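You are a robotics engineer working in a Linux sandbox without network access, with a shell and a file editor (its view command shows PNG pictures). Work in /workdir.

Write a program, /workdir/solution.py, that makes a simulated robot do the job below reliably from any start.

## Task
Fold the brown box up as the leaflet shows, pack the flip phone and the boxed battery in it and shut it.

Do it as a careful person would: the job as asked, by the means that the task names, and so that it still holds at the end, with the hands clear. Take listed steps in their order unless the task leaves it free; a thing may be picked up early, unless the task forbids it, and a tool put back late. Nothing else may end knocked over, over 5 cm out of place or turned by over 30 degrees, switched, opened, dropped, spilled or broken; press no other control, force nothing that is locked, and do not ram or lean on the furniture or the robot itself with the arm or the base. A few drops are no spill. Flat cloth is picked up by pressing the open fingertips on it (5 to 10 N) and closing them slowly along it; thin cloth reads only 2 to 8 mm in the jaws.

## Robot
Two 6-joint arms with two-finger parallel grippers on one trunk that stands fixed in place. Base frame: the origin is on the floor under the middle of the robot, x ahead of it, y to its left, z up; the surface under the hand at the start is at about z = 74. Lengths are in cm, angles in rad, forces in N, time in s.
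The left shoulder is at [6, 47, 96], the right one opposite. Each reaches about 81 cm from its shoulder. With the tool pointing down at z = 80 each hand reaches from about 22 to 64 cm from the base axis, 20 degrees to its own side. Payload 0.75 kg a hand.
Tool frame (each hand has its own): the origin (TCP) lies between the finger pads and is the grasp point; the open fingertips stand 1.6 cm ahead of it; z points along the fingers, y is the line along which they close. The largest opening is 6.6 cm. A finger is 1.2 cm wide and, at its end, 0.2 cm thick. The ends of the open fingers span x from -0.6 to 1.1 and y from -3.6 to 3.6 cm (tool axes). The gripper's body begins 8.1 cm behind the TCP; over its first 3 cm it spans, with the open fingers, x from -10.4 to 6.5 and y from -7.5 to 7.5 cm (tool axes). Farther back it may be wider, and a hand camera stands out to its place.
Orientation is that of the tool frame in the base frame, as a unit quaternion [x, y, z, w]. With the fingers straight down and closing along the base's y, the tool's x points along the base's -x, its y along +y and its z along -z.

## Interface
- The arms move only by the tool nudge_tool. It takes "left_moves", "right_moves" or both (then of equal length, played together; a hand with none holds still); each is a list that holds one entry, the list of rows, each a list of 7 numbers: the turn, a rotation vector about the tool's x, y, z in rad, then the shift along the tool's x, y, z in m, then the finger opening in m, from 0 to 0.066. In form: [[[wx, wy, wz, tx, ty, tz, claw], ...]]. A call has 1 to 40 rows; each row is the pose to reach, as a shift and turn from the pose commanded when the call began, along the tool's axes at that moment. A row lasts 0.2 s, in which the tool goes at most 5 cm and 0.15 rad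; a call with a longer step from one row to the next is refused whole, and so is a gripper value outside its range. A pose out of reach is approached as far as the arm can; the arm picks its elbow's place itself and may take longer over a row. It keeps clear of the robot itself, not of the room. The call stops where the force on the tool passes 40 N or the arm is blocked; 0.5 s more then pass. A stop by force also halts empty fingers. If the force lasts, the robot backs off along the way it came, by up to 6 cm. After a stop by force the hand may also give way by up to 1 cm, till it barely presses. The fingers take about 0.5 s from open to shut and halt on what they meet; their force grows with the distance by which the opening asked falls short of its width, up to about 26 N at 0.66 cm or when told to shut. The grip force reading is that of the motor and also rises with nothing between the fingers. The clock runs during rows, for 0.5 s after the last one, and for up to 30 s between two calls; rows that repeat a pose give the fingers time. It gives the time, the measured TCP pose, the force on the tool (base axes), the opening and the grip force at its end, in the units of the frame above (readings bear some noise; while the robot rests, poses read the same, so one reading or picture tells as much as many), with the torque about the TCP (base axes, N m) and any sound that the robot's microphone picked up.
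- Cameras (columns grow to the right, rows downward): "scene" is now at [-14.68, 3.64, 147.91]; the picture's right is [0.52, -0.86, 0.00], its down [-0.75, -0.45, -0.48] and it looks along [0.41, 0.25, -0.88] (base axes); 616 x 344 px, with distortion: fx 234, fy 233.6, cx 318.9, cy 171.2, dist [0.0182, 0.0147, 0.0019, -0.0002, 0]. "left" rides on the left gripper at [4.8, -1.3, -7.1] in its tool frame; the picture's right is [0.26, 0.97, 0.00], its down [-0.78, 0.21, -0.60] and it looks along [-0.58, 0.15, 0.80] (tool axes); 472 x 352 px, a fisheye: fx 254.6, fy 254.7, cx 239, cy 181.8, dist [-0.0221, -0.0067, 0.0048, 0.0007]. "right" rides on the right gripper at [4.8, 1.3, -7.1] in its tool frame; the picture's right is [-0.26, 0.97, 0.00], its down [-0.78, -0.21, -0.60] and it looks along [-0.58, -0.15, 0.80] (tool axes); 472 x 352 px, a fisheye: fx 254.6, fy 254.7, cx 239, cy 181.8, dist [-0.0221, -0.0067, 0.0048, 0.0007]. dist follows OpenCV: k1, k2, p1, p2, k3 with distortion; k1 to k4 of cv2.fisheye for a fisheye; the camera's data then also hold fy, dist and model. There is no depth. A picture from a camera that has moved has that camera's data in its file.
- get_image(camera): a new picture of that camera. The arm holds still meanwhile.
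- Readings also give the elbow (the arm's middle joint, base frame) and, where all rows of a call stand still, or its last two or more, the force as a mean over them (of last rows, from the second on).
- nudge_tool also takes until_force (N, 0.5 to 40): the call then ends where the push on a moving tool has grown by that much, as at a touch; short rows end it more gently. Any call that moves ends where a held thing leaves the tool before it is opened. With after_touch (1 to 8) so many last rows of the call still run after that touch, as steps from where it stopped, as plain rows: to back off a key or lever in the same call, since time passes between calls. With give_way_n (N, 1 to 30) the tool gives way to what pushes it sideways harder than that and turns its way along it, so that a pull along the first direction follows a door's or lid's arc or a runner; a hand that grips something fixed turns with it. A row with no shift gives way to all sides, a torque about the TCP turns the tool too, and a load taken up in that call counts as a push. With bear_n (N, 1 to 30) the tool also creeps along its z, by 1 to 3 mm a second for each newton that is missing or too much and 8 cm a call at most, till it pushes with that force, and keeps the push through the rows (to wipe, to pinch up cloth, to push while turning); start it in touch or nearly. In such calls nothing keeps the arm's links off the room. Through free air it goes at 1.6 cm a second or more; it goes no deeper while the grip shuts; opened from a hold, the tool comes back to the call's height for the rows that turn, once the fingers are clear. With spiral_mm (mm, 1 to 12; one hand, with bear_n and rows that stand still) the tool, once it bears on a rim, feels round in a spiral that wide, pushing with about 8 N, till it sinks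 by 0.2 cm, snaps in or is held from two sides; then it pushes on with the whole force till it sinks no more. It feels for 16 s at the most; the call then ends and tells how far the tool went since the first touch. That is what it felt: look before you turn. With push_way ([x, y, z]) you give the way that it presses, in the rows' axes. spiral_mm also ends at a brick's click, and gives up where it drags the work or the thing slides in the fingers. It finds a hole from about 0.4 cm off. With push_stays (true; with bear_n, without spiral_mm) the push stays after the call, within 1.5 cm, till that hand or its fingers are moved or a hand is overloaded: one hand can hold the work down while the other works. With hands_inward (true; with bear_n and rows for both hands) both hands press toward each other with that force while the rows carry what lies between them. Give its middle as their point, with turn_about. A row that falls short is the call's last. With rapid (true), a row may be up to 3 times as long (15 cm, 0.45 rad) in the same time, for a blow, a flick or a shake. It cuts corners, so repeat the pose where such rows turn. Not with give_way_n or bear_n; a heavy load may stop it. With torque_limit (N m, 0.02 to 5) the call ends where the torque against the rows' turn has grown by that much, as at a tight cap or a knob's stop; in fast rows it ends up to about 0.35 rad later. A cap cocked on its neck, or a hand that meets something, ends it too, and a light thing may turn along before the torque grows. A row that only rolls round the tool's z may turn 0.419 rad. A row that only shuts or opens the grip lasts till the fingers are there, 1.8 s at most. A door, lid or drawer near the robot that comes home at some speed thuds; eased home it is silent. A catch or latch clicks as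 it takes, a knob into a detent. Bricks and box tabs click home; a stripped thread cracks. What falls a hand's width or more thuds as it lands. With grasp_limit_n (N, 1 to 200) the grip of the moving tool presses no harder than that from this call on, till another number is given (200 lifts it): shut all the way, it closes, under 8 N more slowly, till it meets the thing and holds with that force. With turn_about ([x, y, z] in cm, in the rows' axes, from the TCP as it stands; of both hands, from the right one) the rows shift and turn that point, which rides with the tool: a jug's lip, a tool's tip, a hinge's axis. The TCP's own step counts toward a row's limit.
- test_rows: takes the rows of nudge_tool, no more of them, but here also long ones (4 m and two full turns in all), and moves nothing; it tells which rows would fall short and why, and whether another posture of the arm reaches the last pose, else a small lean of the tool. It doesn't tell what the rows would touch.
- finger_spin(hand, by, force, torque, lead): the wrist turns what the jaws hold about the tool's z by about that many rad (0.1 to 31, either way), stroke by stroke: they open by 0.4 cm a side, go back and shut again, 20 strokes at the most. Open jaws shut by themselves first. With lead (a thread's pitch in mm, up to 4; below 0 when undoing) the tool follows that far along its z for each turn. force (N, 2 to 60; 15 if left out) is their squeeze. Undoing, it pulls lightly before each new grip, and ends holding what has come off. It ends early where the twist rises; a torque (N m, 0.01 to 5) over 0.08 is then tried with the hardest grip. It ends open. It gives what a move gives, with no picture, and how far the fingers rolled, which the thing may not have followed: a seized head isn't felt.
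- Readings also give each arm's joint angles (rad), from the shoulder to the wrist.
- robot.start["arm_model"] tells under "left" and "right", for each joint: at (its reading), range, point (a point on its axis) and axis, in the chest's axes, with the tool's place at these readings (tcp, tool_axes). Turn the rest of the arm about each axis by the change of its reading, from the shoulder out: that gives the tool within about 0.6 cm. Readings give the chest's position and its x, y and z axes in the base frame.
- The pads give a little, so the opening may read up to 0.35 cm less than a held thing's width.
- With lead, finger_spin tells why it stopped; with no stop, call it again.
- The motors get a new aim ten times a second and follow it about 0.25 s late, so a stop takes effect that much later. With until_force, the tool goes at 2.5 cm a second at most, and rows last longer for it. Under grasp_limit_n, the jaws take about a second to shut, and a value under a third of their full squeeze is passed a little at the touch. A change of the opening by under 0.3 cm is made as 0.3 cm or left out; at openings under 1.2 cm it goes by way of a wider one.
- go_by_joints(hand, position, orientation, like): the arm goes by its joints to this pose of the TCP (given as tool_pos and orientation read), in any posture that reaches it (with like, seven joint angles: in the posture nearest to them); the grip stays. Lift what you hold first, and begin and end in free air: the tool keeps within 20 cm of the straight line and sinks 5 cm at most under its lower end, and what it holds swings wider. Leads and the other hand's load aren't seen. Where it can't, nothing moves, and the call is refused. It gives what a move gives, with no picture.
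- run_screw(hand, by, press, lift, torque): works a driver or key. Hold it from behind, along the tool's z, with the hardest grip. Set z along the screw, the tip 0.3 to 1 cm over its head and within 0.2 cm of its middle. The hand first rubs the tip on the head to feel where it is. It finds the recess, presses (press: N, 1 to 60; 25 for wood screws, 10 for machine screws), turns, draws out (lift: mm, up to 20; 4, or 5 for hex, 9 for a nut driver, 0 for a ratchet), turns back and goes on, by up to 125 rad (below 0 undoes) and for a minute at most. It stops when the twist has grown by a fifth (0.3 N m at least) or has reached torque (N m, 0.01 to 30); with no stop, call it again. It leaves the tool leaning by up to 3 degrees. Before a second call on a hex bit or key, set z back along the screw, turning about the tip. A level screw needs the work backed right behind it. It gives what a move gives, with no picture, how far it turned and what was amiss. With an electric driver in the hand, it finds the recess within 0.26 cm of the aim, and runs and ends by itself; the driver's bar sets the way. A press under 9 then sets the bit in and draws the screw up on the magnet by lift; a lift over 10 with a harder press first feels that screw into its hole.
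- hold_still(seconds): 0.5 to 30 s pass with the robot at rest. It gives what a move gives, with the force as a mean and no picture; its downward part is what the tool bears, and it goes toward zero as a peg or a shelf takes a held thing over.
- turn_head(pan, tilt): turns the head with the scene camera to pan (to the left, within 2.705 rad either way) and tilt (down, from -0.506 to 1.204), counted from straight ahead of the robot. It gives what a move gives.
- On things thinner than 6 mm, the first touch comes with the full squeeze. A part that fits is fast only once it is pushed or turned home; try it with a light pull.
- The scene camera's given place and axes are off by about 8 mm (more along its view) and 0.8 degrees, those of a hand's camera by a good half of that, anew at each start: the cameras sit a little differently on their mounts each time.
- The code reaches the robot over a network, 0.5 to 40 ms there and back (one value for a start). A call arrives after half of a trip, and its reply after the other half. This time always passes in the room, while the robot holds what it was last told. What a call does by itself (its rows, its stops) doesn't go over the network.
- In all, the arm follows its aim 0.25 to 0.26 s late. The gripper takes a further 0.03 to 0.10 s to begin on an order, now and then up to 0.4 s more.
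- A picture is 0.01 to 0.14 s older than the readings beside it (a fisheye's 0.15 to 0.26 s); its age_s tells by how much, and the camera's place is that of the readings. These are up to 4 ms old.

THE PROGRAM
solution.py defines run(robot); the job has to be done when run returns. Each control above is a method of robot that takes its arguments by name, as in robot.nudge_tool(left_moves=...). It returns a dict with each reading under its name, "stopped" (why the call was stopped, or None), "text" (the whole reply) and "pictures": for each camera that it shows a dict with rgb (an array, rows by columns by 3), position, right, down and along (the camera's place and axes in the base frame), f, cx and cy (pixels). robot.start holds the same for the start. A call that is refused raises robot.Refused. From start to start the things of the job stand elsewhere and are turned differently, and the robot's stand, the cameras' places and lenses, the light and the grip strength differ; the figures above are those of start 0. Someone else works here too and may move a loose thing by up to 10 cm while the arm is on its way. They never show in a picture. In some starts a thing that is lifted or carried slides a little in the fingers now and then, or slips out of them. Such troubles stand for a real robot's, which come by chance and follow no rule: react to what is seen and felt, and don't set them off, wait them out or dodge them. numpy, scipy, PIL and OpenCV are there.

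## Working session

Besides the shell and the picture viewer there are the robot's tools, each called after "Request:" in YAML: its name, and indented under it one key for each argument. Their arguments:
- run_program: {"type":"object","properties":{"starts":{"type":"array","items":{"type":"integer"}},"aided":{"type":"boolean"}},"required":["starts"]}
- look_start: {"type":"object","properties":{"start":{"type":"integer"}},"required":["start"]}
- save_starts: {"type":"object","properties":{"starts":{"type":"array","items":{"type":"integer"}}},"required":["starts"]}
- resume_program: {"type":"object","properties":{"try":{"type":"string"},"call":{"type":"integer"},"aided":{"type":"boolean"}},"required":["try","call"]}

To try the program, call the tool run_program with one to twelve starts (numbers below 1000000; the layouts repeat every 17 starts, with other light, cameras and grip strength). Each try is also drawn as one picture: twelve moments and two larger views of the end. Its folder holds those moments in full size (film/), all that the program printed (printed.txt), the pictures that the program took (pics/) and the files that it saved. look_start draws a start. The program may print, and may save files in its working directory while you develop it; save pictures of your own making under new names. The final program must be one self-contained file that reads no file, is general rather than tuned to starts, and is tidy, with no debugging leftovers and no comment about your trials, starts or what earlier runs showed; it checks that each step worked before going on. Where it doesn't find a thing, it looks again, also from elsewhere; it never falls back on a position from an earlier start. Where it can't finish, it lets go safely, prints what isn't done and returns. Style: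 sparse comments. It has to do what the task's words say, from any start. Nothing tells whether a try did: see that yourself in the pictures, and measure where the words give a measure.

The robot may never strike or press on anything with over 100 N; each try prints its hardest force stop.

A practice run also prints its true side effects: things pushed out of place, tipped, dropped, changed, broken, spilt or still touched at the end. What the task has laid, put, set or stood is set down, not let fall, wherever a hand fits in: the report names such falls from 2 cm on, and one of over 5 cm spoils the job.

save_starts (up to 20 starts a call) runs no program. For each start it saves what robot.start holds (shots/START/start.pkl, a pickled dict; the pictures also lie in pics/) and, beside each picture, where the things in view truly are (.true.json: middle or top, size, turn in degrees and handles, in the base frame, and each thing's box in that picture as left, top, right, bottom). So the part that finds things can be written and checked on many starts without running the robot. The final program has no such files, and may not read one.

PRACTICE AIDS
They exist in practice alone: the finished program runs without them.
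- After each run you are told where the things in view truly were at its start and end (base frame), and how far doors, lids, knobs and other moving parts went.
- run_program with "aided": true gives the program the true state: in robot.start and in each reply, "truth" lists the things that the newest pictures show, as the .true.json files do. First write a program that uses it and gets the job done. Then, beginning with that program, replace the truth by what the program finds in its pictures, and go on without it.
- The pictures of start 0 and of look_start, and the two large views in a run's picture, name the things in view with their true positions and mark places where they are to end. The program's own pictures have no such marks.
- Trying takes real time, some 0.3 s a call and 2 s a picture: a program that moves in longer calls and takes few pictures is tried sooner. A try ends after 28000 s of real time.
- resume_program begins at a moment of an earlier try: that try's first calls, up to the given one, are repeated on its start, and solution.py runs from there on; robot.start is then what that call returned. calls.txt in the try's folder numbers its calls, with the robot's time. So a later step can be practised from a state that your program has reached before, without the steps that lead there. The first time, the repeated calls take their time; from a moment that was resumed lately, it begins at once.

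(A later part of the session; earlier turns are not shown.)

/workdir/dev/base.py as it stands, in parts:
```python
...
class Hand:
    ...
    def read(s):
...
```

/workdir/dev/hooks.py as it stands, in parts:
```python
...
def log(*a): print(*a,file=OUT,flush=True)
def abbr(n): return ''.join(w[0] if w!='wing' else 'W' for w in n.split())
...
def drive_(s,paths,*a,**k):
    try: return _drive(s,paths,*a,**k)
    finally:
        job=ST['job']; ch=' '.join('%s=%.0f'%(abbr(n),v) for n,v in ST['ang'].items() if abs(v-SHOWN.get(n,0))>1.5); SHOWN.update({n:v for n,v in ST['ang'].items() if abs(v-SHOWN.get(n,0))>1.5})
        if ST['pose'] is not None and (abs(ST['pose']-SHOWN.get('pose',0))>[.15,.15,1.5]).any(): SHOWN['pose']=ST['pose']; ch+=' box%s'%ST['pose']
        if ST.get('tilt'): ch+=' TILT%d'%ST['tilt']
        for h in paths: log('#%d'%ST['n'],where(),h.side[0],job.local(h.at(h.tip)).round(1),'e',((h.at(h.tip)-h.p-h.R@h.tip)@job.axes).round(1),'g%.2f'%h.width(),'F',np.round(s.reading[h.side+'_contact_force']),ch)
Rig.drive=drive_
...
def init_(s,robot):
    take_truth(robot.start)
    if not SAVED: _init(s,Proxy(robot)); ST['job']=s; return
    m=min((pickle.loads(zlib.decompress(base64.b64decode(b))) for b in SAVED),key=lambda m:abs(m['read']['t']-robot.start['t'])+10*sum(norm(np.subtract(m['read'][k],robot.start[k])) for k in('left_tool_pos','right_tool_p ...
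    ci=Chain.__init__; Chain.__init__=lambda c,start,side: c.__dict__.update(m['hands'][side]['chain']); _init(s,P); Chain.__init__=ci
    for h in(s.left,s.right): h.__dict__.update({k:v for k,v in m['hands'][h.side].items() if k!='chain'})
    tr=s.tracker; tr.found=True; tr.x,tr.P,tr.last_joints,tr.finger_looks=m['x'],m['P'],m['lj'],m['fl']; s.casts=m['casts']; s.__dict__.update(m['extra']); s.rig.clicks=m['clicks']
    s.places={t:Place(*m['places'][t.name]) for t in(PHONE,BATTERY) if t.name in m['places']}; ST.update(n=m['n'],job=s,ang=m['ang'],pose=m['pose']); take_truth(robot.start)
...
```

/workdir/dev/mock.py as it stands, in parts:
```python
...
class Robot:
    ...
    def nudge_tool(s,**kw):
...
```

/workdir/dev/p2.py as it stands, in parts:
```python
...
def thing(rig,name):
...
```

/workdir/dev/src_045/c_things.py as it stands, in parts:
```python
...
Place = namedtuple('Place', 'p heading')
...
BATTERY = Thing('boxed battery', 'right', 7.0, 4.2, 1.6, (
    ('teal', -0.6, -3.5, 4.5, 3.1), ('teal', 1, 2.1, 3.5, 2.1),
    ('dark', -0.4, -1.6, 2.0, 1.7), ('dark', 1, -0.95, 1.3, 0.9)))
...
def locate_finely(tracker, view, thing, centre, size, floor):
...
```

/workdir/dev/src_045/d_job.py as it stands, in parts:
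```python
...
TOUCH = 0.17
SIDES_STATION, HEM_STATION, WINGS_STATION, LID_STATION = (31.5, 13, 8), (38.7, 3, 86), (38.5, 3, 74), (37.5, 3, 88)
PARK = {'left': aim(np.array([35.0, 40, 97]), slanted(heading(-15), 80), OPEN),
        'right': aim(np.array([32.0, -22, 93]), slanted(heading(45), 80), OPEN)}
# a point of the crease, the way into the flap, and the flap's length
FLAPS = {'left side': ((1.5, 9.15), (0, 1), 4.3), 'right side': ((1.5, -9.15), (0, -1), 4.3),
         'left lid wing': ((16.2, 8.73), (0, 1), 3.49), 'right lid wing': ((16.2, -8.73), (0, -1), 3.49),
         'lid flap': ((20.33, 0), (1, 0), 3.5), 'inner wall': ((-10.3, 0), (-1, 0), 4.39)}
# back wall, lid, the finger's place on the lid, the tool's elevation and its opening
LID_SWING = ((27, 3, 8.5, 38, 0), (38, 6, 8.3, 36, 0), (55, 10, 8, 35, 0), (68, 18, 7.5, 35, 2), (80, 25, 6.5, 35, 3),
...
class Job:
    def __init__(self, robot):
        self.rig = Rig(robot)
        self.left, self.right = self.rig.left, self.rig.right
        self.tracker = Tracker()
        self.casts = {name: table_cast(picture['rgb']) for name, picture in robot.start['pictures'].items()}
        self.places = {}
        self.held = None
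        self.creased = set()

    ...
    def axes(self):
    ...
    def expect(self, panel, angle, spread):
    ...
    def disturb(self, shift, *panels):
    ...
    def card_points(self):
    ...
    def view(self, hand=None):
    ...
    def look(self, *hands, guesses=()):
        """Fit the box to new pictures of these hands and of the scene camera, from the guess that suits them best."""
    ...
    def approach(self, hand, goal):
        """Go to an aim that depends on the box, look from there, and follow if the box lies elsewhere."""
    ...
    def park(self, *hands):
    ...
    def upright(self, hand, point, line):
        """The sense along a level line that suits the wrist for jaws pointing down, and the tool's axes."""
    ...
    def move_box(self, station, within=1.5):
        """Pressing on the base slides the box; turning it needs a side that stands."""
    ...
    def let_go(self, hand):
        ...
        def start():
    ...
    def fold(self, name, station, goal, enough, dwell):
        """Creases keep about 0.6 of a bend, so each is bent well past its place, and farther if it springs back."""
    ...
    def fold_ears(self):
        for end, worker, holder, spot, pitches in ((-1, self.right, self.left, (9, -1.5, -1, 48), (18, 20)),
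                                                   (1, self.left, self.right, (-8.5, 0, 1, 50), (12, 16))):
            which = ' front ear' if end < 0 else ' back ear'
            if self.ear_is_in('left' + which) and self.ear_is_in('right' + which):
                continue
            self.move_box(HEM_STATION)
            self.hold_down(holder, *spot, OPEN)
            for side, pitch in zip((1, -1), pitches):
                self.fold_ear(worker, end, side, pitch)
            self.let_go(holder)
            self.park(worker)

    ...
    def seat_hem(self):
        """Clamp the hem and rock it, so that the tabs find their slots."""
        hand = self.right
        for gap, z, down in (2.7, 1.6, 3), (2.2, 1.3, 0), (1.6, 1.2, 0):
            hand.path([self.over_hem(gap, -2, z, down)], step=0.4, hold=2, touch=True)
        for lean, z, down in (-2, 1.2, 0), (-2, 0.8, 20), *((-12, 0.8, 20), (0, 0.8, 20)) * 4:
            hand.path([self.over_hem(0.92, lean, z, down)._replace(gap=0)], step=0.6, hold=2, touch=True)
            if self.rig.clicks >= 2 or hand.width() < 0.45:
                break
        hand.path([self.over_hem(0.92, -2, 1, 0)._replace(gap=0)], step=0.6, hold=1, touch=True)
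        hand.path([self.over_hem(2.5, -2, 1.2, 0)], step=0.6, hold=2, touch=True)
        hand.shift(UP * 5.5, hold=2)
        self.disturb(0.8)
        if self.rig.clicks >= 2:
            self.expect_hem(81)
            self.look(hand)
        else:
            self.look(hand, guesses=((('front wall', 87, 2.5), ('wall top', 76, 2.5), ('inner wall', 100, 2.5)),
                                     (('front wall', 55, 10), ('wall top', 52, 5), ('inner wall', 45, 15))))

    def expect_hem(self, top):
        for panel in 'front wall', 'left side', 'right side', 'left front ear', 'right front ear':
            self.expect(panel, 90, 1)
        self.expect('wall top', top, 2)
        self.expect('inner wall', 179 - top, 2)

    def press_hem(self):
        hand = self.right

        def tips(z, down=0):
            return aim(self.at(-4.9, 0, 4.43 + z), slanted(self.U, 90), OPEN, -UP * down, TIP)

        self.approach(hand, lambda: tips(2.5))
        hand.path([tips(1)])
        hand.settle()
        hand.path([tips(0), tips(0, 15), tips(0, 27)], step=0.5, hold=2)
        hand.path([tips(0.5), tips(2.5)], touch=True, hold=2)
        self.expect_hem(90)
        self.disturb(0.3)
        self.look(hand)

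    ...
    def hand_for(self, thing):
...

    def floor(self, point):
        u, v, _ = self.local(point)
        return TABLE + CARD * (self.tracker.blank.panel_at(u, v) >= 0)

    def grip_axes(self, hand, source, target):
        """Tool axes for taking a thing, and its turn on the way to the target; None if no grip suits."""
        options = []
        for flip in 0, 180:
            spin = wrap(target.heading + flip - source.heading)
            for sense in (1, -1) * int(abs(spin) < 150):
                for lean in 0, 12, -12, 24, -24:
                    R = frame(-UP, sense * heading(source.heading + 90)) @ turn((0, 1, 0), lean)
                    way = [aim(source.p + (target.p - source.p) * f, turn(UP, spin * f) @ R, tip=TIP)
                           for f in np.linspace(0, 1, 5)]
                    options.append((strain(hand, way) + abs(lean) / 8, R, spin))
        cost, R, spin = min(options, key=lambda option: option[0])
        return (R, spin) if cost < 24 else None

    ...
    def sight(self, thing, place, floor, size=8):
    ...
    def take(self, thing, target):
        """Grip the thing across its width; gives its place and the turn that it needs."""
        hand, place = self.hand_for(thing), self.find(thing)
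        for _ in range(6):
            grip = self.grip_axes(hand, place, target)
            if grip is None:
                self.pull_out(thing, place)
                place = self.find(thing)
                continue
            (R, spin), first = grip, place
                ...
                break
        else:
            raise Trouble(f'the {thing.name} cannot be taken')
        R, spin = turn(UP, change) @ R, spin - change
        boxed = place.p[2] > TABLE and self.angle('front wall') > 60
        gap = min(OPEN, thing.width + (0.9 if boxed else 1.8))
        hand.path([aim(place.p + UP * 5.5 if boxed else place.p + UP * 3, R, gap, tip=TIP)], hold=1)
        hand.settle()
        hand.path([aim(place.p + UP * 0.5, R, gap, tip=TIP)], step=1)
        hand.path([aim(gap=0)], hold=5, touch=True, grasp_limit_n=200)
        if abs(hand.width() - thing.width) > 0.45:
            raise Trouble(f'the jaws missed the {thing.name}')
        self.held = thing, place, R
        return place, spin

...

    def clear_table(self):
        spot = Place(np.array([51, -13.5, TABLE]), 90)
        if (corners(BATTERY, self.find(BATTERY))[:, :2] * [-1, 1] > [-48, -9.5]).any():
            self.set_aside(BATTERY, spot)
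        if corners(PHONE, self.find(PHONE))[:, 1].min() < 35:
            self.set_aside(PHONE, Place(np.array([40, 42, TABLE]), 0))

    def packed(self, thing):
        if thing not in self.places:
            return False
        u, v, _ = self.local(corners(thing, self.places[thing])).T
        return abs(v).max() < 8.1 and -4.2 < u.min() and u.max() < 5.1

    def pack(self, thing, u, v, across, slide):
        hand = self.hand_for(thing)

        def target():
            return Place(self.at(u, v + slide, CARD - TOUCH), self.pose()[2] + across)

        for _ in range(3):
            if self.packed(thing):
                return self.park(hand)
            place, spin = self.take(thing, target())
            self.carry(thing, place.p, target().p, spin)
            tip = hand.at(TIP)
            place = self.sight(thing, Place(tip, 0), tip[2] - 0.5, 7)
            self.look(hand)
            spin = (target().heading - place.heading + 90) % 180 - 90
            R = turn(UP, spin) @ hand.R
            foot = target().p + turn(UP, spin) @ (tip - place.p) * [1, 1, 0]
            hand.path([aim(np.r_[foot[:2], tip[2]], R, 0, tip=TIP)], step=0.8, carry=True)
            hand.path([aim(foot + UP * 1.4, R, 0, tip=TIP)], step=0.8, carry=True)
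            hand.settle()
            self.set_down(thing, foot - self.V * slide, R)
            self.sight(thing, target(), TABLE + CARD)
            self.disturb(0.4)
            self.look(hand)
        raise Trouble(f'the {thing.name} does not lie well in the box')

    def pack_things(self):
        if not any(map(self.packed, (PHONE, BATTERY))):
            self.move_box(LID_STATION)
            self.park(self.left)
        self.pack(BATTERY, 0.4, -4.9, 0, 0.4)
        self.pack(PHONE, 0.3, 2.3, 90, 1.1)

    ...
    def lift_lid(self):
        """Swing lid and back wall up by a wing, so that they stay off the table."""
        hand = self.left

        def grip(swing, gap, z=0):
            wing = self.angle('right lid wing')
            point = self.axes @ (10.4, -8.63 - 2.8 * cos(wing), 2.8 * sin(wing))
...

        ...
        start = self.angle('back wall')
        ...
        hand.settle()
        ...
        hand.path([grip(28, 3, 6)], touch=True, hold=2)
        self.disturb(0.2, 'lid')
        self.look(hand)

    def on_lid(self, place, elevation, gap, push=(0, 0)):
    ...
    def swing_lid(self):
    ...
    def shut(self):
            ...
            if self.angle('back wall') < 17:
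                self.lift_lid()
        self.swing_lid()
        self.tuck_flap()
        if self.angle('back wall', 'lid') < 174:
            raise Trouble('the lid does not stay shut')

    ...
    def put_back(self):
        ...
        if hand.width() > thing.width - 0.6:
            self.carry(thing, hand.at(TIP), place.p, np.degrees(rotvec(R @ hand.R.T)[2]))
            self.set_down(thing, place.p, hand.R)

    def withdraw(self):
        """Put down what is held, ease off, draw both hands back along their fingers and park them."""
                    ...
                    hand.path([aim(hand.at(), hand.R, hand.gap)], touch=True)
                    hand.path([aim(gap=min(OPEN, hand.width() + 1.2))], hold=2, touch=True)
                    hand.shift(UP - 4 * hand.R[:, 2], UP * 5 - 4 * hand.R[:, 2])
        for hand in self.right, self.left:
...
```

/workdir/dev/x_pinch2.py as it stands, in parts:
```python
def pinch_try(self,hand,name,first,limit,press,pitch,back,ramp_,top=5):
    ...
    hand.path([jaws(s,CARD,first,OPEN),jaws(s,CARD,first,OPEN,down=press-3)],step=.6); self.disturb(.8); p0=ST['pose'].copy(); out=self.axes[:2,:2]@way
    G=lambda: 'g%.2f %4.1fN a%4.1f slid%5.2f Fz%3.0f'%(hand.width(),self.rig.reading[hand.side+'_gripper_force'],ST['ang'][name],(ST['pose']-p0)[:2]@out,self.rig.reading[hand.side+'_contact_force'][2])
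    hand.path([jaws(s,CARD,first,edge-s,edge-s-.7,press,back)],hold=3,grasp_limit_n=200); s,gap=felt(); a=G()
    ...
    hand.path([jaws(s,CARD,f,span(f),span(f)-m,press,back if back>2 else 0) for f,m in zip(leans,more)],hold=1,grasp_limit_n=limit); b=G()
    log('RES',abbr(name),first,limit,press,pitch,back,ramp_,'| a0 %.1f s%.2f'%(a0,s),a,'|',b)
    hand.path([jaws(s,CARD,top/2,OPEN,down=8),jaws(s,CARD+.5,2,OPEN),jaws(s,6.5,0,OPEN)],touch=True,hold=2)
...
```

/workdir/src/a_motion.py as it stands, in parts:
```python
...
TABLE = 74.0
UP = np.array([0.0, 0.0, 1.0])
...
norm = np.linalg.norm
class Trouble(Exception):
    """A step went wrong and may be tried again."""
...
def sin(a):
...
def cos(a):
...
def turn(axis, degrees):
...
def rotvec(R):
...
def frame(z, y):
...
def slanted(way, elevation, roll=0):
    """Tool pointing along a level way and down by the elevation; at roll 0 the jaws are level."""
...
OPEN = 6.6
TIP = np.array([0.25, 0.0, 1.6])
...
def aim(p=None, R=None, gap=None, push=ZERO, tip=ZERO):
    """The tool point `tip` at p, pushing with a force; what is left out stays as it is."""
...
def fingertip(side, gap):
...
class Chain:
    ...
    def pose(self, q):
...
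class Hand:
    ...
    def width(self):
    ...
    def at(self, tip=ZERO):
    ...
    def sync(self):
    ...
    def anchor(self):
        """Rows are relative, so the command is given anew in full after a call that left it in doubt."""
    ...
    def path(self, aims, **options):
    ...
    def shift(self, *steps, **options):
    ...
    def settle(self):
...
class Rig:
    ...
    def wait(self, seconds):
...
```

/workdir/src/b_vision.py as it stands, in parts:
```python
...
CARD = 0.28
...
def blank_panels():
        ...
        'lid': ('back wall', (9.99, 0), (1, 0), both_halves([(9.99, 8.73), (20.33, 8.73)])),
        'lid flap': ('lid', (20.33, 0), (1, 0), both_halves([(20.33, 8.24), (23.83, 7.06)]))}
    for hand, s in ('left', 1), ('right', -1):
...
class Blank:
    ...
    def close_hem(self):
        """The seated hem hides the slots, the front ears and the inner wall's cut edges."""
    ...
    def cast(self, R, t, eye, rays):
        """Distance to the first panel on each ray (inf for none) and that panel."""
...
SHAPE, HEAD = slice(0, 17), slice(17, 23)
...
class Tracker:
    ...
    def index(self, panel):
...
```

```bash
cd /workdir && cat src/c_things.py; cat dev/build.py; cat dev/res.py | head -30
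```

```text
# ---------------------------------------------------------------- the things to pack

Thing = namedtuple('Thing', 'name hand length width height marks')
Place = namedtuple('Place', 'p heading')

# marks on the top face: colour class, weight, and the rectangle along and across the thing
PHONE = Thing('flip phone', 'left', 10.2, 5.1, 1.8, (
    ('purple', -0.3, -6.1, 6.1, 3.5), ('purple', 1, -5.0, 5.1, 2.5), ('purple', -1, -2.85, 0.35, 1.45),
    ('dark', 1, -2.85, 0.35, 1.45)))
BATTERY = Thing('boxed battery', 'right', 7.0, 4.2, 1.6, (
    ('teal', -0.6, -3.5, 4.5, 3.1), ('teal', 1, 2.1, 3.5, 2.1),
    ('dark', -0.4, -1.6, 2.0, 1.7), ('dark', 1, -0.95, 1.3, 0.9)))


def corners(thing, place, margin=0.0):
    along, across = heading(place.heading), heading(place.heading + 90)
    return np.array([place.p + along * a * (thing.length / 2 + margin) + across * b * (thing.width / 2 + margin)
                     + UP * z for a in (-1, 1) for b in (-1, 1) for z in (0, thing.height)])


def stencils(thing, angle, per_cm):
    half = int((thing.length / 2 + 2) * per_cm)
    x, y = np.mgrid[-half:half + 1, -half:half + 1] / per_cm
    along, across = x * cos(angle) + y * sin(angle), y * cos(angle) - x * sin(angle)
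    layers = {}
    for colour, weight, a, b, side in thing.marks:
        depth = np.minimum(np.minimum(along - a, b - along), side - abs(across))
        cover = ramp(depth * per_cm, -0.5, 0.5)
        layers[colour] = (layers.get(colour, 0) * (1 - cover) + weight * cover).astype(np.float32)
    return layers


def locate(tracker, view, thing, centre, size, floor, headings, per_cm):
    """Best match of the thing's top face in a level window: its place and a score of up to 1."""
    count, blobs = cv2.connectedComponents((view.dark > 0.5).astype(np.uint8))
    fingers = np.isin(blobs, blobs[-1][blobs[-1] > 0]) if view.hand else np.zeros(blobs.shape, bool)
    clear = 1 - cv2.dilate(fingers.astype(np.float32), np.ones((5, 5)))
    size = np.add(size, thing.length + 4)
    layers = {}
    for colour in {mark[0] for mark in thing.marks}:
        layers[colour], points = tracker.top_view(view, getattr(view, colour) * clear, centre, size,
                                                  floor + thing.height, per_cm)
    best = (-np.inf,)
    for angle in headings:
        masks = stencils(thing, angle, per_cm)
        scores = [cv2.matchTemplate(layers[c], m, cv2.TM_CCORR) / m[m > 0].sum() for c, m in masks.items()]
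        score = (sum(scores) + np.minimum(*scores)) / 3
        i, j = np.unravel_index(score.argmax(), score.shape)
        half = (len(points) - len(score)) // 2
        best = max(best, (score[i, j], *points[i + half, j + half, :2], angle))
    return Place(np.array([best[1], best[2], floor]), best[3]), best[0]


def locate_finely(tracker, view, thing, centre, size, floor):
    place, _ = locate(tracker, view, thing, centre, size, floor, range(0, 360, 10), 3)
    return locate(tracker, view, thing, place.p, (1.6, 1.6), floor, place.heading + np.arange(-10, 11, 2), 8)


# build.py [clean] | [fix=N] [trouble=N] [from=RUN:MARK] [plan='expr with s, steps']
import sys,glob,pickle,base64,zlib,py_compile
A=dict(a.split('=',1) if '=' in a else (a,1) for a in sys.argv[1:])
src=''.join(open(f).read() for f in sorted(glob.glob('/workdir/src/?_*.py')))
if 'clean' not in A:
    saved=None
    if 'from' in A:
        saved=[]
        for one in A['from'].split(','):
            run,mk=one.split(':'); run=sorted(glob.glob(f'/workdir/runs/{run}*'))[0]; b=pickle.load(open(run+'/marks.pkl','rb'))[mk]; saved.append(base64.b64encode(b))
            print(run.split('/')[-1],'call',pickle.loads(zlib.decompress(b))['n'])
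    src+=open('/workdir/dev/hooks.py').read()+f"FIX={A.get('fix',0)}; MAXTROUBLE={A.get('trouble',99)}; PLAN=lambda s,steps: {A.get('plan','steps')}\nSAVED={saved!r}\n"
    if 'extra' in A: src+=open(A['extra']).read()
open('/workdir/solution.py','w').write(src); compile(src,'solution.py','exec')
import re,glob,sys,numpy as np
R=[]
for f in sorted(glob.glob('/workdir/runs/%s_*/out.txt'%sys.argv[1])):
    for l in open(f):
        if l.startswith('RES '):
            a,b,c=l.split('|'); p=a.split()[1:]; n=[float(x) for x in re.findall(r'-?\d+\.?\d*',b.replace('a0','a'))]; m=[float(x) for x in re.findall(r'-?\d+\.?\d*',c)]
            R.append((f.split('start')[1].split('/')[0],p[0],*p[1:],n,m))
for name in sorted({r[1] for r in R}):
    Q=[r for r in R if r[1]==name]; print(name,len(Q),'angles',np.sort([r[-1][2] for r in Q]).round(0).astype(int))
    for lab,key in dict(start=lambda r:r[0],first=lambda r:r[2],limit=lambda r:r[3]+'/'+r[7],press=lambda r:r[4],pitch=lambda r:r[5],back=lambda r:r[6]).items():
        print('  ',lab,' '.join('%s: %d/%d (%.1f)'%(k,sum(r[-1][2]>3.5 for r in Q if key(r)==k),sum(key(r)==k for r in Q),np.mean([r[-1][2] for r in Q if key(r)==k])) for k in sorted({key(r) for r in Q})))
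```

```bash
cd /workdir && cat > dev/sub.py <<'EOF'
A,B,C,D='/workdir/src/a_motion.py','/workdir/src/b_vision.py','/workdir/src/c_things.py','/workdir/src/d_job.py'
def sub(f, a, b, n=1):
    s=open(f).read(); assert s.count(a)>=1, (f,a); assert n!=1 or s.count(a)==1,(f,a,s.count(a)); open(f,'w').write(s.replace(a,b))
def between(f, a, b, new):
    s=open(f).read(); assert s.count(a)==1,(a,s.count(a)); i=s.index(a); j=s.index(b,i); open(f,'w').write(s[:i]+new+s[j:])
EOF
python3 - <<'EOF'
exec(open('/workdir/dev/sub.py').read())
sub(D,"""SIDES_STATION, HEM_STATION, WINGS_STATION, LID_STATION = (31.5, 13, 8), (38.7, 3, 86), (38.5, 3, 74), (37.5, 3, 88)
""","""# where the box lies for each step: x, y and heading
SIDES_STATION, EARS_STATION, HEM_STATION = (31.5, 13, 8), (38.7, 3, 86), (38, 2, 86)
WINGS_STATION, LID_STATION = (38.5, 3, 74), (37.5, 3, 88)
""")
sub(D,"""            self.move_box(HEM_STATION)
""","""            self.move_box(EARS_STATION)
""")
sub(D,"""        self.held = None
        self.creased = set()""","""        self.held, self.foot = None, TIP
        self.creased = set()""")
sub(D,"""    def expect_hem(self, top):
        for panel in 'front wall', 'left side', 'right side', 'left front ear', 'right front ear':
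            self.expect(panel, 90, 1)
        self.expect('wall top', top, 2)
        self.expect('inner wall', 179 - top, 2)
""","""    def expect_hem(self, top, spread):
        self.tracker.blank.close_hem()
        for panel in 'front wall', 'left side', 'right side', 'left front ear', 'right front ear':
            self.expect(panel, 89.7, spread / 2)
        self.expect('wall top', top, spread)
        self.expect('inner wall', 179 - top, spread)
""")
sub(D,"self.expect_hem(81)","self.expect_hem(81, 2)")
sub(D,"self.expect_hem(90)","self.expect_hem(91, 0.6)")
between(D,"    def floor(self, point):","    def grip_axes","""    def floor(self, point):
        blank = self.tracker.blank
        reach, _ = blank.cast(*blank.place(self.tracker.x[SHAPE]), np.r_[point[:2], TABLE + 1], -UP[None])
        return TABLE + CARD * np.isfinite(reach[0])

""")
sub(D,'''        """Grip the thing across its width; gives its place and the turn that it needs."""''','''        """Grip the thing across its width; gives the turn that it needs."""''')
between(D,"        hand.path([aim(place.p + UP * 0.5, R, gap, tip=TIP)], step=1)","    def clear_table",'''        hand.path([aim(place.p + UP * 0.55, R, gap, tip=TIP)], step=1)
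        hand.settle()
        hand.path([aim(gap=0)], hold=5, touch=True, grasp_limit_n=200)
        if abs(hand.width() - thing.width) > 0.45:
            raise Trouble(f'the jaws missed the {thing.name}')
        self.held, self.foot = (thing, place, R), (place.p - hand.at()) @ R * [1, 0, 1]
        return spin

    def carry(self, thing, goal, spin):
        """Carry low, rising only over the card; ends above the goal."""
        hand, card = self.hand_for(thing), self.card_points()
        source, R, aims = hand.at(self.foot), hand.R, []
        count = int(max(norm(goal - source) / 1.5, abs(spin) / 8)) + 2
        for f in np.linspace(0, 1, count):
            point = source + (goal - source) * f
            near = norm((card - point)[:, :2], axis=1) < thing.length / 2 + 5.5
            point[2] = max([TABLE + 0.3, *card[near, 2]]) + 1.2
            aims.append(aim(point, turn(UP, spin * f) @ R, 0, tip=self.foot))
        hand.path(aims, step=1.5, swing=0.1, carry=True, hold=1)
        hand.settle()
        if hand.width() < thing.width - 0.6:
            raise Trouble(f'the {thing.name} slipped out')

    def check_grip(self, thing, spin):
        """Look whether the held thing has slid in the fingers; gives its place."""
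        hand = self.hand_for(thing)
        place = Place(hand.at(self.foot), self.held[1].heading + spin)
        seen, score = locate_finely(self.tracker, self.view(hand), thing, place.p, (6, 6), place.p[2])
        if score > 0.45 and (norm(seen.p - place.p) > 0.8 or abs(sin(seen.heading - place.heading)) > 0.15):
            self.foot, place = self.foot + (seen.p - place.p) @ hand.R * [1, 0, 1], seen
        self.places[thing] = place
        return place

    def set_down(self, thing, point):
        hand = self.hand_for(thing)

        def over(z, gap=0.0):
            return aim(point + UP * z, hand.R, gap, tip=self.foot)

        hand.path([over(0.5), over(-0.15)], step=0.5, touch=True, carry=True, hold=1)
        hand.path([over(0, thing.width + 0.8)], touch=True, hold=3)
        self.held = None
        hand.shift(UP * 6.5)
        hand.path([aim(gap=OPEN)], hold=2)

    def set_aside(self, thing, target):
        self.carry(thing, target.p, self.take(thing, target))
        self.set_down(thing, target.p)
        self.sight(thing, target, TABLE)
        self.park(self.hand_for(thing))

''')
between(D,"            place, spin = self.take(thing, target())","            self.sight(thing, target(), TABLE + CARD)",'''            spin = self.take(thing, target())
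            self.carry(thing, target().p, spin)
            place = self.check_grip(thing, spin)
            self.look(hand)
            R = turn(UP, (target().heading - place.heading + 90) % 180 - 90) @ hand.R
            for z in place.p[2], target().p[2] + 0.9:
                hand.path([aim(np.r_[target().p[:2], z], R, 0, tip=self.foot)], step=0.8, carry=True)
            hand.settle()
            self.set_down(thing, target().p - self.V * slide)
''')
sub(D,"""            self.disturb(0.4)
            self.look(hand)
        raise Trouble(f'the {thing.name} does not lie well in the box')""","""            self.disturb(0.4)
            for ear in BACK_EARS:
                self.expect(ear, self.angle(ear), 5)
            self.look(hand)
        if not self.packed(thing):
            raise Trouble(f'the {thing.name} does not lie well in the box')
        self.park(hand)""")
sub(D,"""            if self.packed(thing):
                return self.park(hand)
""","""            if self.packed(thing):
                break
""")
sub(D,"# back wall, lid, the finger's place","BACK_EARS = 'left back ear', 'right back ear'\n# back wall, lid, the finger's place")
sub(D,"return abs(v).max() < 8.1 and -4.2 < u.min() and u.max() < 5.1","return abs(v).max() < 8.2 and -4.2 < u.min() and u.max() < 5.3")
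sub(D,"self.pack(BATTERY, 0.4, -4.9, 0, 0.4)","self.pack(BATTERY, 0.25, -4.9, 0, 0.4)")
sub(D,"""            self.carry(thing, hand.at(TIP), place.p, np.degrees(rotvec(R @ hand.R.T)[2]))
            self.set_down(thing, place.p, hand.R)
""","""            self.carry(thing, place.p, np.degrees(rotvec(R @ hand.R.T)[2]))
            self.set_down(thing, place.p)
""")
sub(D,"""        self.disturb(0.2, 'lid')
        self.look(hand)
""","""        self.expect('lid', self.angle('lid') + 3, 7)
        self.disturb(0.5)
        self.look(hand)
""")
sub(D,"""                self.lift_lid()
        self.swing_lid()""","""                self.lift_lid()
        if self.angle('back wall') < 12:
            raise Trouble('the back wall does not come up')
        self.swing_lid()""")
sub(D,"""                    hand.path([aim(gap=min(OPEN, hand.width() + 1.2))], hold=2, touch=True)
""","""                    hand.path([aim(gap=OPEN if hand.width() > 0.1 else 0)], hold=2, touch=True)
""")
EOF
cat > dev/x_flap.py <<'EOF'
def flap_try(self,name,first,limit,press,back,holder,top=17):
    hand=self.left
    crease,way,length=FLAPS[name]; sense=self.upright(hand,self.at(*crease),self.axes@(*way,0))[0]
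    def jaws(s,z,lean,gap,asked=None,down=0,back=0):
        out=self.axes@(*way,0); R=turn(np.cross(out,UP),lean)@frame(-UP,sense*out)
        return aim(self.at(*crease,z)+out*s,R,gap if asked is None else np.clip(asked,0,OPEN),-UP*down-out*back,fingertip(-sense,gap))
    def felt():
        gap=hand.width(); return (hand.at(fingertip(-sense,gap))-self.at(*crease))@self.axes@(*way,0),gap
    def span(lean): return -s*cos(lean)+np.sqrt(max(length**2-(s*sin(lean))**2,0))
    s=length+.55-OPEN; edge=length
    if norm(jaws(s,6.5,0,OPEN).p-hand.p)>2.5: self.approach(hand,lambda: jaws(s,6.5,0,OPEN))
    hand.path([jaws(s,1.2,first,OPEN)]); hand.settle(); a0=ST['ang'].get(name,0)
    hand.path([jaws(s,CARD,first,OPEN),jaws(s,CARD,first,OPEN,down=12)],step=.6); self.disturb(.8); p0=ST['pose'].copy(); out=self.axes[:2,:2]@way
    G=lambda: 'g%.2f %4.1fN a%4.1f slid%5.2f Fz%3.0f s%.2f'%(hand.width(),self.rig.reading[hand.side+'_gripper_force'],ST['ang'][name],(ST['pose']-p0)[:2]@out,self.rig.reading[hand.side+'_contact_force'][2],felt()[0]-(ST['pose']-p0)[:2]@out)
    hand.path([jaws(s,CARD,first,edge-s,edge-s-.7,press,back)],hold=3,grasp_limit_n=200); s,gap=felt(); a=G()
    leans=np.r_[np.arange(first+1,5,1.),np.linspace(6,top,4)]
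    hand.path([jaws(s,CARD,f,span(f),span(f)-1.3,press,back) for f in leans],hold=1,grasp_limit_n=limit); b=G()
    log('RES',abbr(name),first,limit,press,back,holder,'| a0 %.1f'%a0,a,'|',b)
    hand.path([jaws(s,CARD,top/2,OPEN,down=8),jaws(s,CARD+.5,2,OPEN),jaws(s,6.5,0,OPEN)],touch=True,hold=2)
    self.expect(name,8,8); self.look(hand)
    if ST['ang'][name]>1.5:
        s=length-.5-OPEN
        hand.path([jaws(s,3.2,0,OPEN),jaws(s,CARD,0,OPEN),jaws(s,CARD,-2,OPEN,down=15)],step=.8); self.rig.wait(3)
        hand.path([jaws(s,1,0,OPEN),jaws(length+.55-OPEN,6.5,0,OPEN)],touch=True,hold=1); self.expect(name,3,5); self.look(hand)
def hold_base(s):
    hand=s.right
    tip=lambda z,forward=0,down=0: aim(s.at(-4,0,CARD+z),slanted(s.U,50,90),0,s.U*forward-UP*down,TIP)
    s.approach(hand,lambda: tip(6)); hand.path([tip(1)]); hand.settle(); hand.path([tip(0),tip(0,0,12),tip(0,3,20)],step=.6); s.disturb(.2)
def experiment(s):
    rng=np.random.default_rng(int(abs(s.rig.robot.start['left_tool_pos'][0]*100)))
    x,y,angle=s.pose(); nearest=31.5+10*max(sin(angle),0)**2
    s.fold('left side',(max(nearest,min(x,38)),np.clip(y,12,17),angle),148,80,8)
    s.move_box(WINGS_STATION)
    # anchor test
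    for h in s.left,s.right:
        before=h.at(); h.anchor(); log('ANCHOR',h.side,h.at()-before); h.shift(UP*1,hold=1); h.shift(-UP*1,hold=1); log('ANCHOR after',h.at()-before)
    hold_base(s); before=s.right.at(); f0=s.rig.reading['right_contact_force']
    r=s.rig.robot.nudge_tool(left_moves=[[[0,0,0,0,0,.12,.066]]*1 if 0 else [[0,0,0,0,0,k*.01,.066] for k in range(1,16)]],until_force=4); s.rig.reading=r
    log('STOPTEST',r['stopped'],f0,r['right_contact_force'],s.right.at()-before,r['text'][:600].replace('\n',' | ') if 0 else '')
    s.left.sync(); s.left.adrift=True; s.left.shift(UP*8,hold=1); before=s.left.at(); s.left.anchor(); log('ANCHOR after stop',s.left.at()-before,s.rig.reading['right_contact_force'])
    s.let_go(s.right); log('right e',s.right.at()-s.right.p); s.right.anchor(); log('right e',s.right.at()-s.right.p); s.park(s.right); s.disturb(1); s.look(s.left)
    for block in range(4):
        holder=block%2==0
        try:
            s.move_box(WINGS_STATION,2)
            if holder: hold_base(s)
            for k in range(6 if holder else 3):
                if not holder: s.move_box(WINGS_STATION,3)
                flap_try(s,'lid flap',rng.choice([-2,-3.2]),rng.choice([12,18,200]),rng.choice([14,18]),rng.choice([2,6,10]) if holder else 6,int(holder))
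            if holder: s.let_go(s.right); s.park(s.right)
        except Trouble as t:
            log('RESFAIL',t); s.withdraw(); s.disturb(1.5); s.look()
EOF
python3 dev/build.py fix=8 trouble=2 extra=dev/x_flap.py plan='steps[:2]+(("x",lambda: experiment(s)),)' && cat dev/mock.py | head -60
```

```text
# dry run of src/ on an ideal robot with fake vision: python3 dev/mock.py START...
import traceback,sys,pickle,json,glob,os,time
for f in sorted(glob.glob('/workdir/src/?_*.py')): exec(compile(open(f).read(),f,'exec'),globals())
from scipy.spatial import cKDTree
np.set_printoptions(precision=1,suppress=True,linewidth=200)
def boxpts(x,y,z,h=1.2):
    g=np.array(np.meshgrid(*[np.linspace(a,b,max(2,int((b-a)/h)+1)) for a,b in(x,y,z)])).reshape(3,-1).T
    return g[np.any((g==g.min(0))|(g==g.max(0)),1)]
BODY=np.vstack([boxpts((-2.8,2.8),(-7.5,7.5),(-10.5,-7.5)),boxpts((-2.8,2.8),(-3.5,3.5),(-20,-10.5)),boxpts((4.5,6.8),(-2.5,2.5),(-9.8,-7.4)),boxpts((-12,-7),(-2.3,2.3),(-14,-9))])
def fingers(g): return np.array([[x,k*(g/2+y),1.6-b] for b in np.arange(0,7.6,1.) for x in(-.23-.35*b,.25,.74+.21*b) for y in(.09*b,.23+.41*b) for k in(-1,1)])
def cloud(ch,q,g):
    p,R,P,A=ch.forward(q); arm=np.array([P[4]+(P[2]-P[4])*t+2.8*np.array(o) for t in np.linspace(0,1,16) for o in[(1,0,0),(-1,0,0),(0,1,0),(0,-1,0),(0,0,1),(0,0,-1)]])
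    return p+BODY@R.T,p+fingers(g)@R.T,arm,np.linalg.norm(P[4]-P[1])
def where(): return '/'.join('%s:%d'%(f.name,f.lineno) for f in traceback.extract_stack() if 'd_job' in f.filename and f.name not in('run','attempt','<lambda>'))[-60:]
class Robot:
    class Refused(Exception): pass
    def __init__(s,S): s.start=S; s.r=dict(S,stopped=None,text=''); s.n=0; s.t=0; s.pics=0
    def nudge_tool(s,**kw):
        s.n+=1
        for k in('left','right'):
            if k+'_moves' in kw:
                rows=np.array(kw[k+'_moves'][0]); assert len(rows)<=40 and rows[:,6].min()>=0 and rows[:,6].max()<=.066+1e-9
                d=np.diff(np.vstack([0*rows[0],rows]),axis=0); assert norm(d[:,3:6],axis=1).max()<.05,where()
                for a,b in zip(np.vstack([0*rows[0],rows]),rows): assert norm(rotvec(rot(a[:3]).T@rot(b[:3])))<.15,where()
        s.t+=.2*len(rows)+.5; return s.r
    def hold_still(s,seconds): s.n+=1; s.t+=seconds; return s.r
    def turn_head(s,pan,tilt): return s.r
    def test_rows(s,**kw): return s.r
_send=Rig.send
def send(s,rows,options):
    W['robot'].r=r=dict(W['robot'].r); job=W['job']; m=dict(hands=99,plate=99,table=99,leaflet=99,reach=99,q5=99,card=99,wall=99)
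    card=cKDTree(job.card_points())
    for row in rows:
        C={h:cloud(h.chain,*((row[h][2][0],row[h][1].gap) if h in row else (h.q,h.gap))) for h in(s.left,s.right)}
        m['hands']=min(m['hands'],cKDTree(np.vstack(C[s.left][:3])).query(np.vstack(C[s.right][:3]))[0].min())
        for h in row:
            X=np.vstack(C[h][:3]); m['plate']=min(m['plate'],np.maximum(X[:,0]-18.5,X[:,2]-83.3).min()); m['table']=min(m['table'],C[h][0][:,2].min()-74)
            m['leaflet']=min(m['leaflet'],np.maximum(58+.35*(X[:,2]-74)-X[:,0],np.maximum(-X[:,1],X[:,1]-45)).min()); m['reach']=min(m['reach'],60.6-C[h][3]); m['q5']=min(m['q5'],abs(row[h][2][0][4])*10)
            m['card']=min(m['card'],card.query(C[h][0])[0].min()+1); m['wall']=min(m['wall'],60-np.vstack(C[h][:2])[:,1].max())
    bad={k:round(float(v),1) for k,v in m.items() if v<dict(q5=3.5).get(k,2)}
    if bad: print('  call',W['robot'].n,[h.side for h in row],bad,where())
    for h,(cmd,a,(q,load,way)) in rows[-1].items():
        k=h.side; qq=np.array(r[k+'_joint angles'],float); qq[JOINTS]=q; p,R=h.chain.pose(q); g=a.gap
        for t,pl in W['things'].items():
            if g<t.width and norm((pl.p-p-R@TIP)[:2])<2 and (p+R@TIP)[2]<TABLE+1.5 and W['held'] is None and t.hand==k: W['held']=(t,h,R.T@(pl.p-p),R.T@heading(pl.heading))
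        if W['held'] and W['held'][1] is h:
            t,_,d,e=W['held']; e=R@e; W['things'][t]=Place(p+R@d,np.degrees(np.arctan2(e[1],e[0])))
            if g>t.width: W['held']=None
            g=max(g,t.width)
        if 'seat_hem' in where(): g=max(g,.84)
        r.update({k+'_tool_pos':list(p),k+'_orientation':list(Rotation.from_matrix(R).as_quat()),k+'_joint angles':list(qq),k+'_gripper_width':g})
    if 'seat_hem' in where() and any(row[h][1].push[2]<-15 for h in row): r['text']='heard: click, click'
    else: r['text']=''
    _send(s,rows,options)
Rig.send=send
def view(s,hand=None): W['robot'].pics+=1; return namedtuple('V','hand')(hand)
def track(s,views):
    tr=s.tracker
    for i in range(3,17):
        if tr.P[i,i]>rad(3)**2 and tr.blank.names[i-2].split()[-1] in('side','wing','lid'): tr.x[i]+=rad(5)
```

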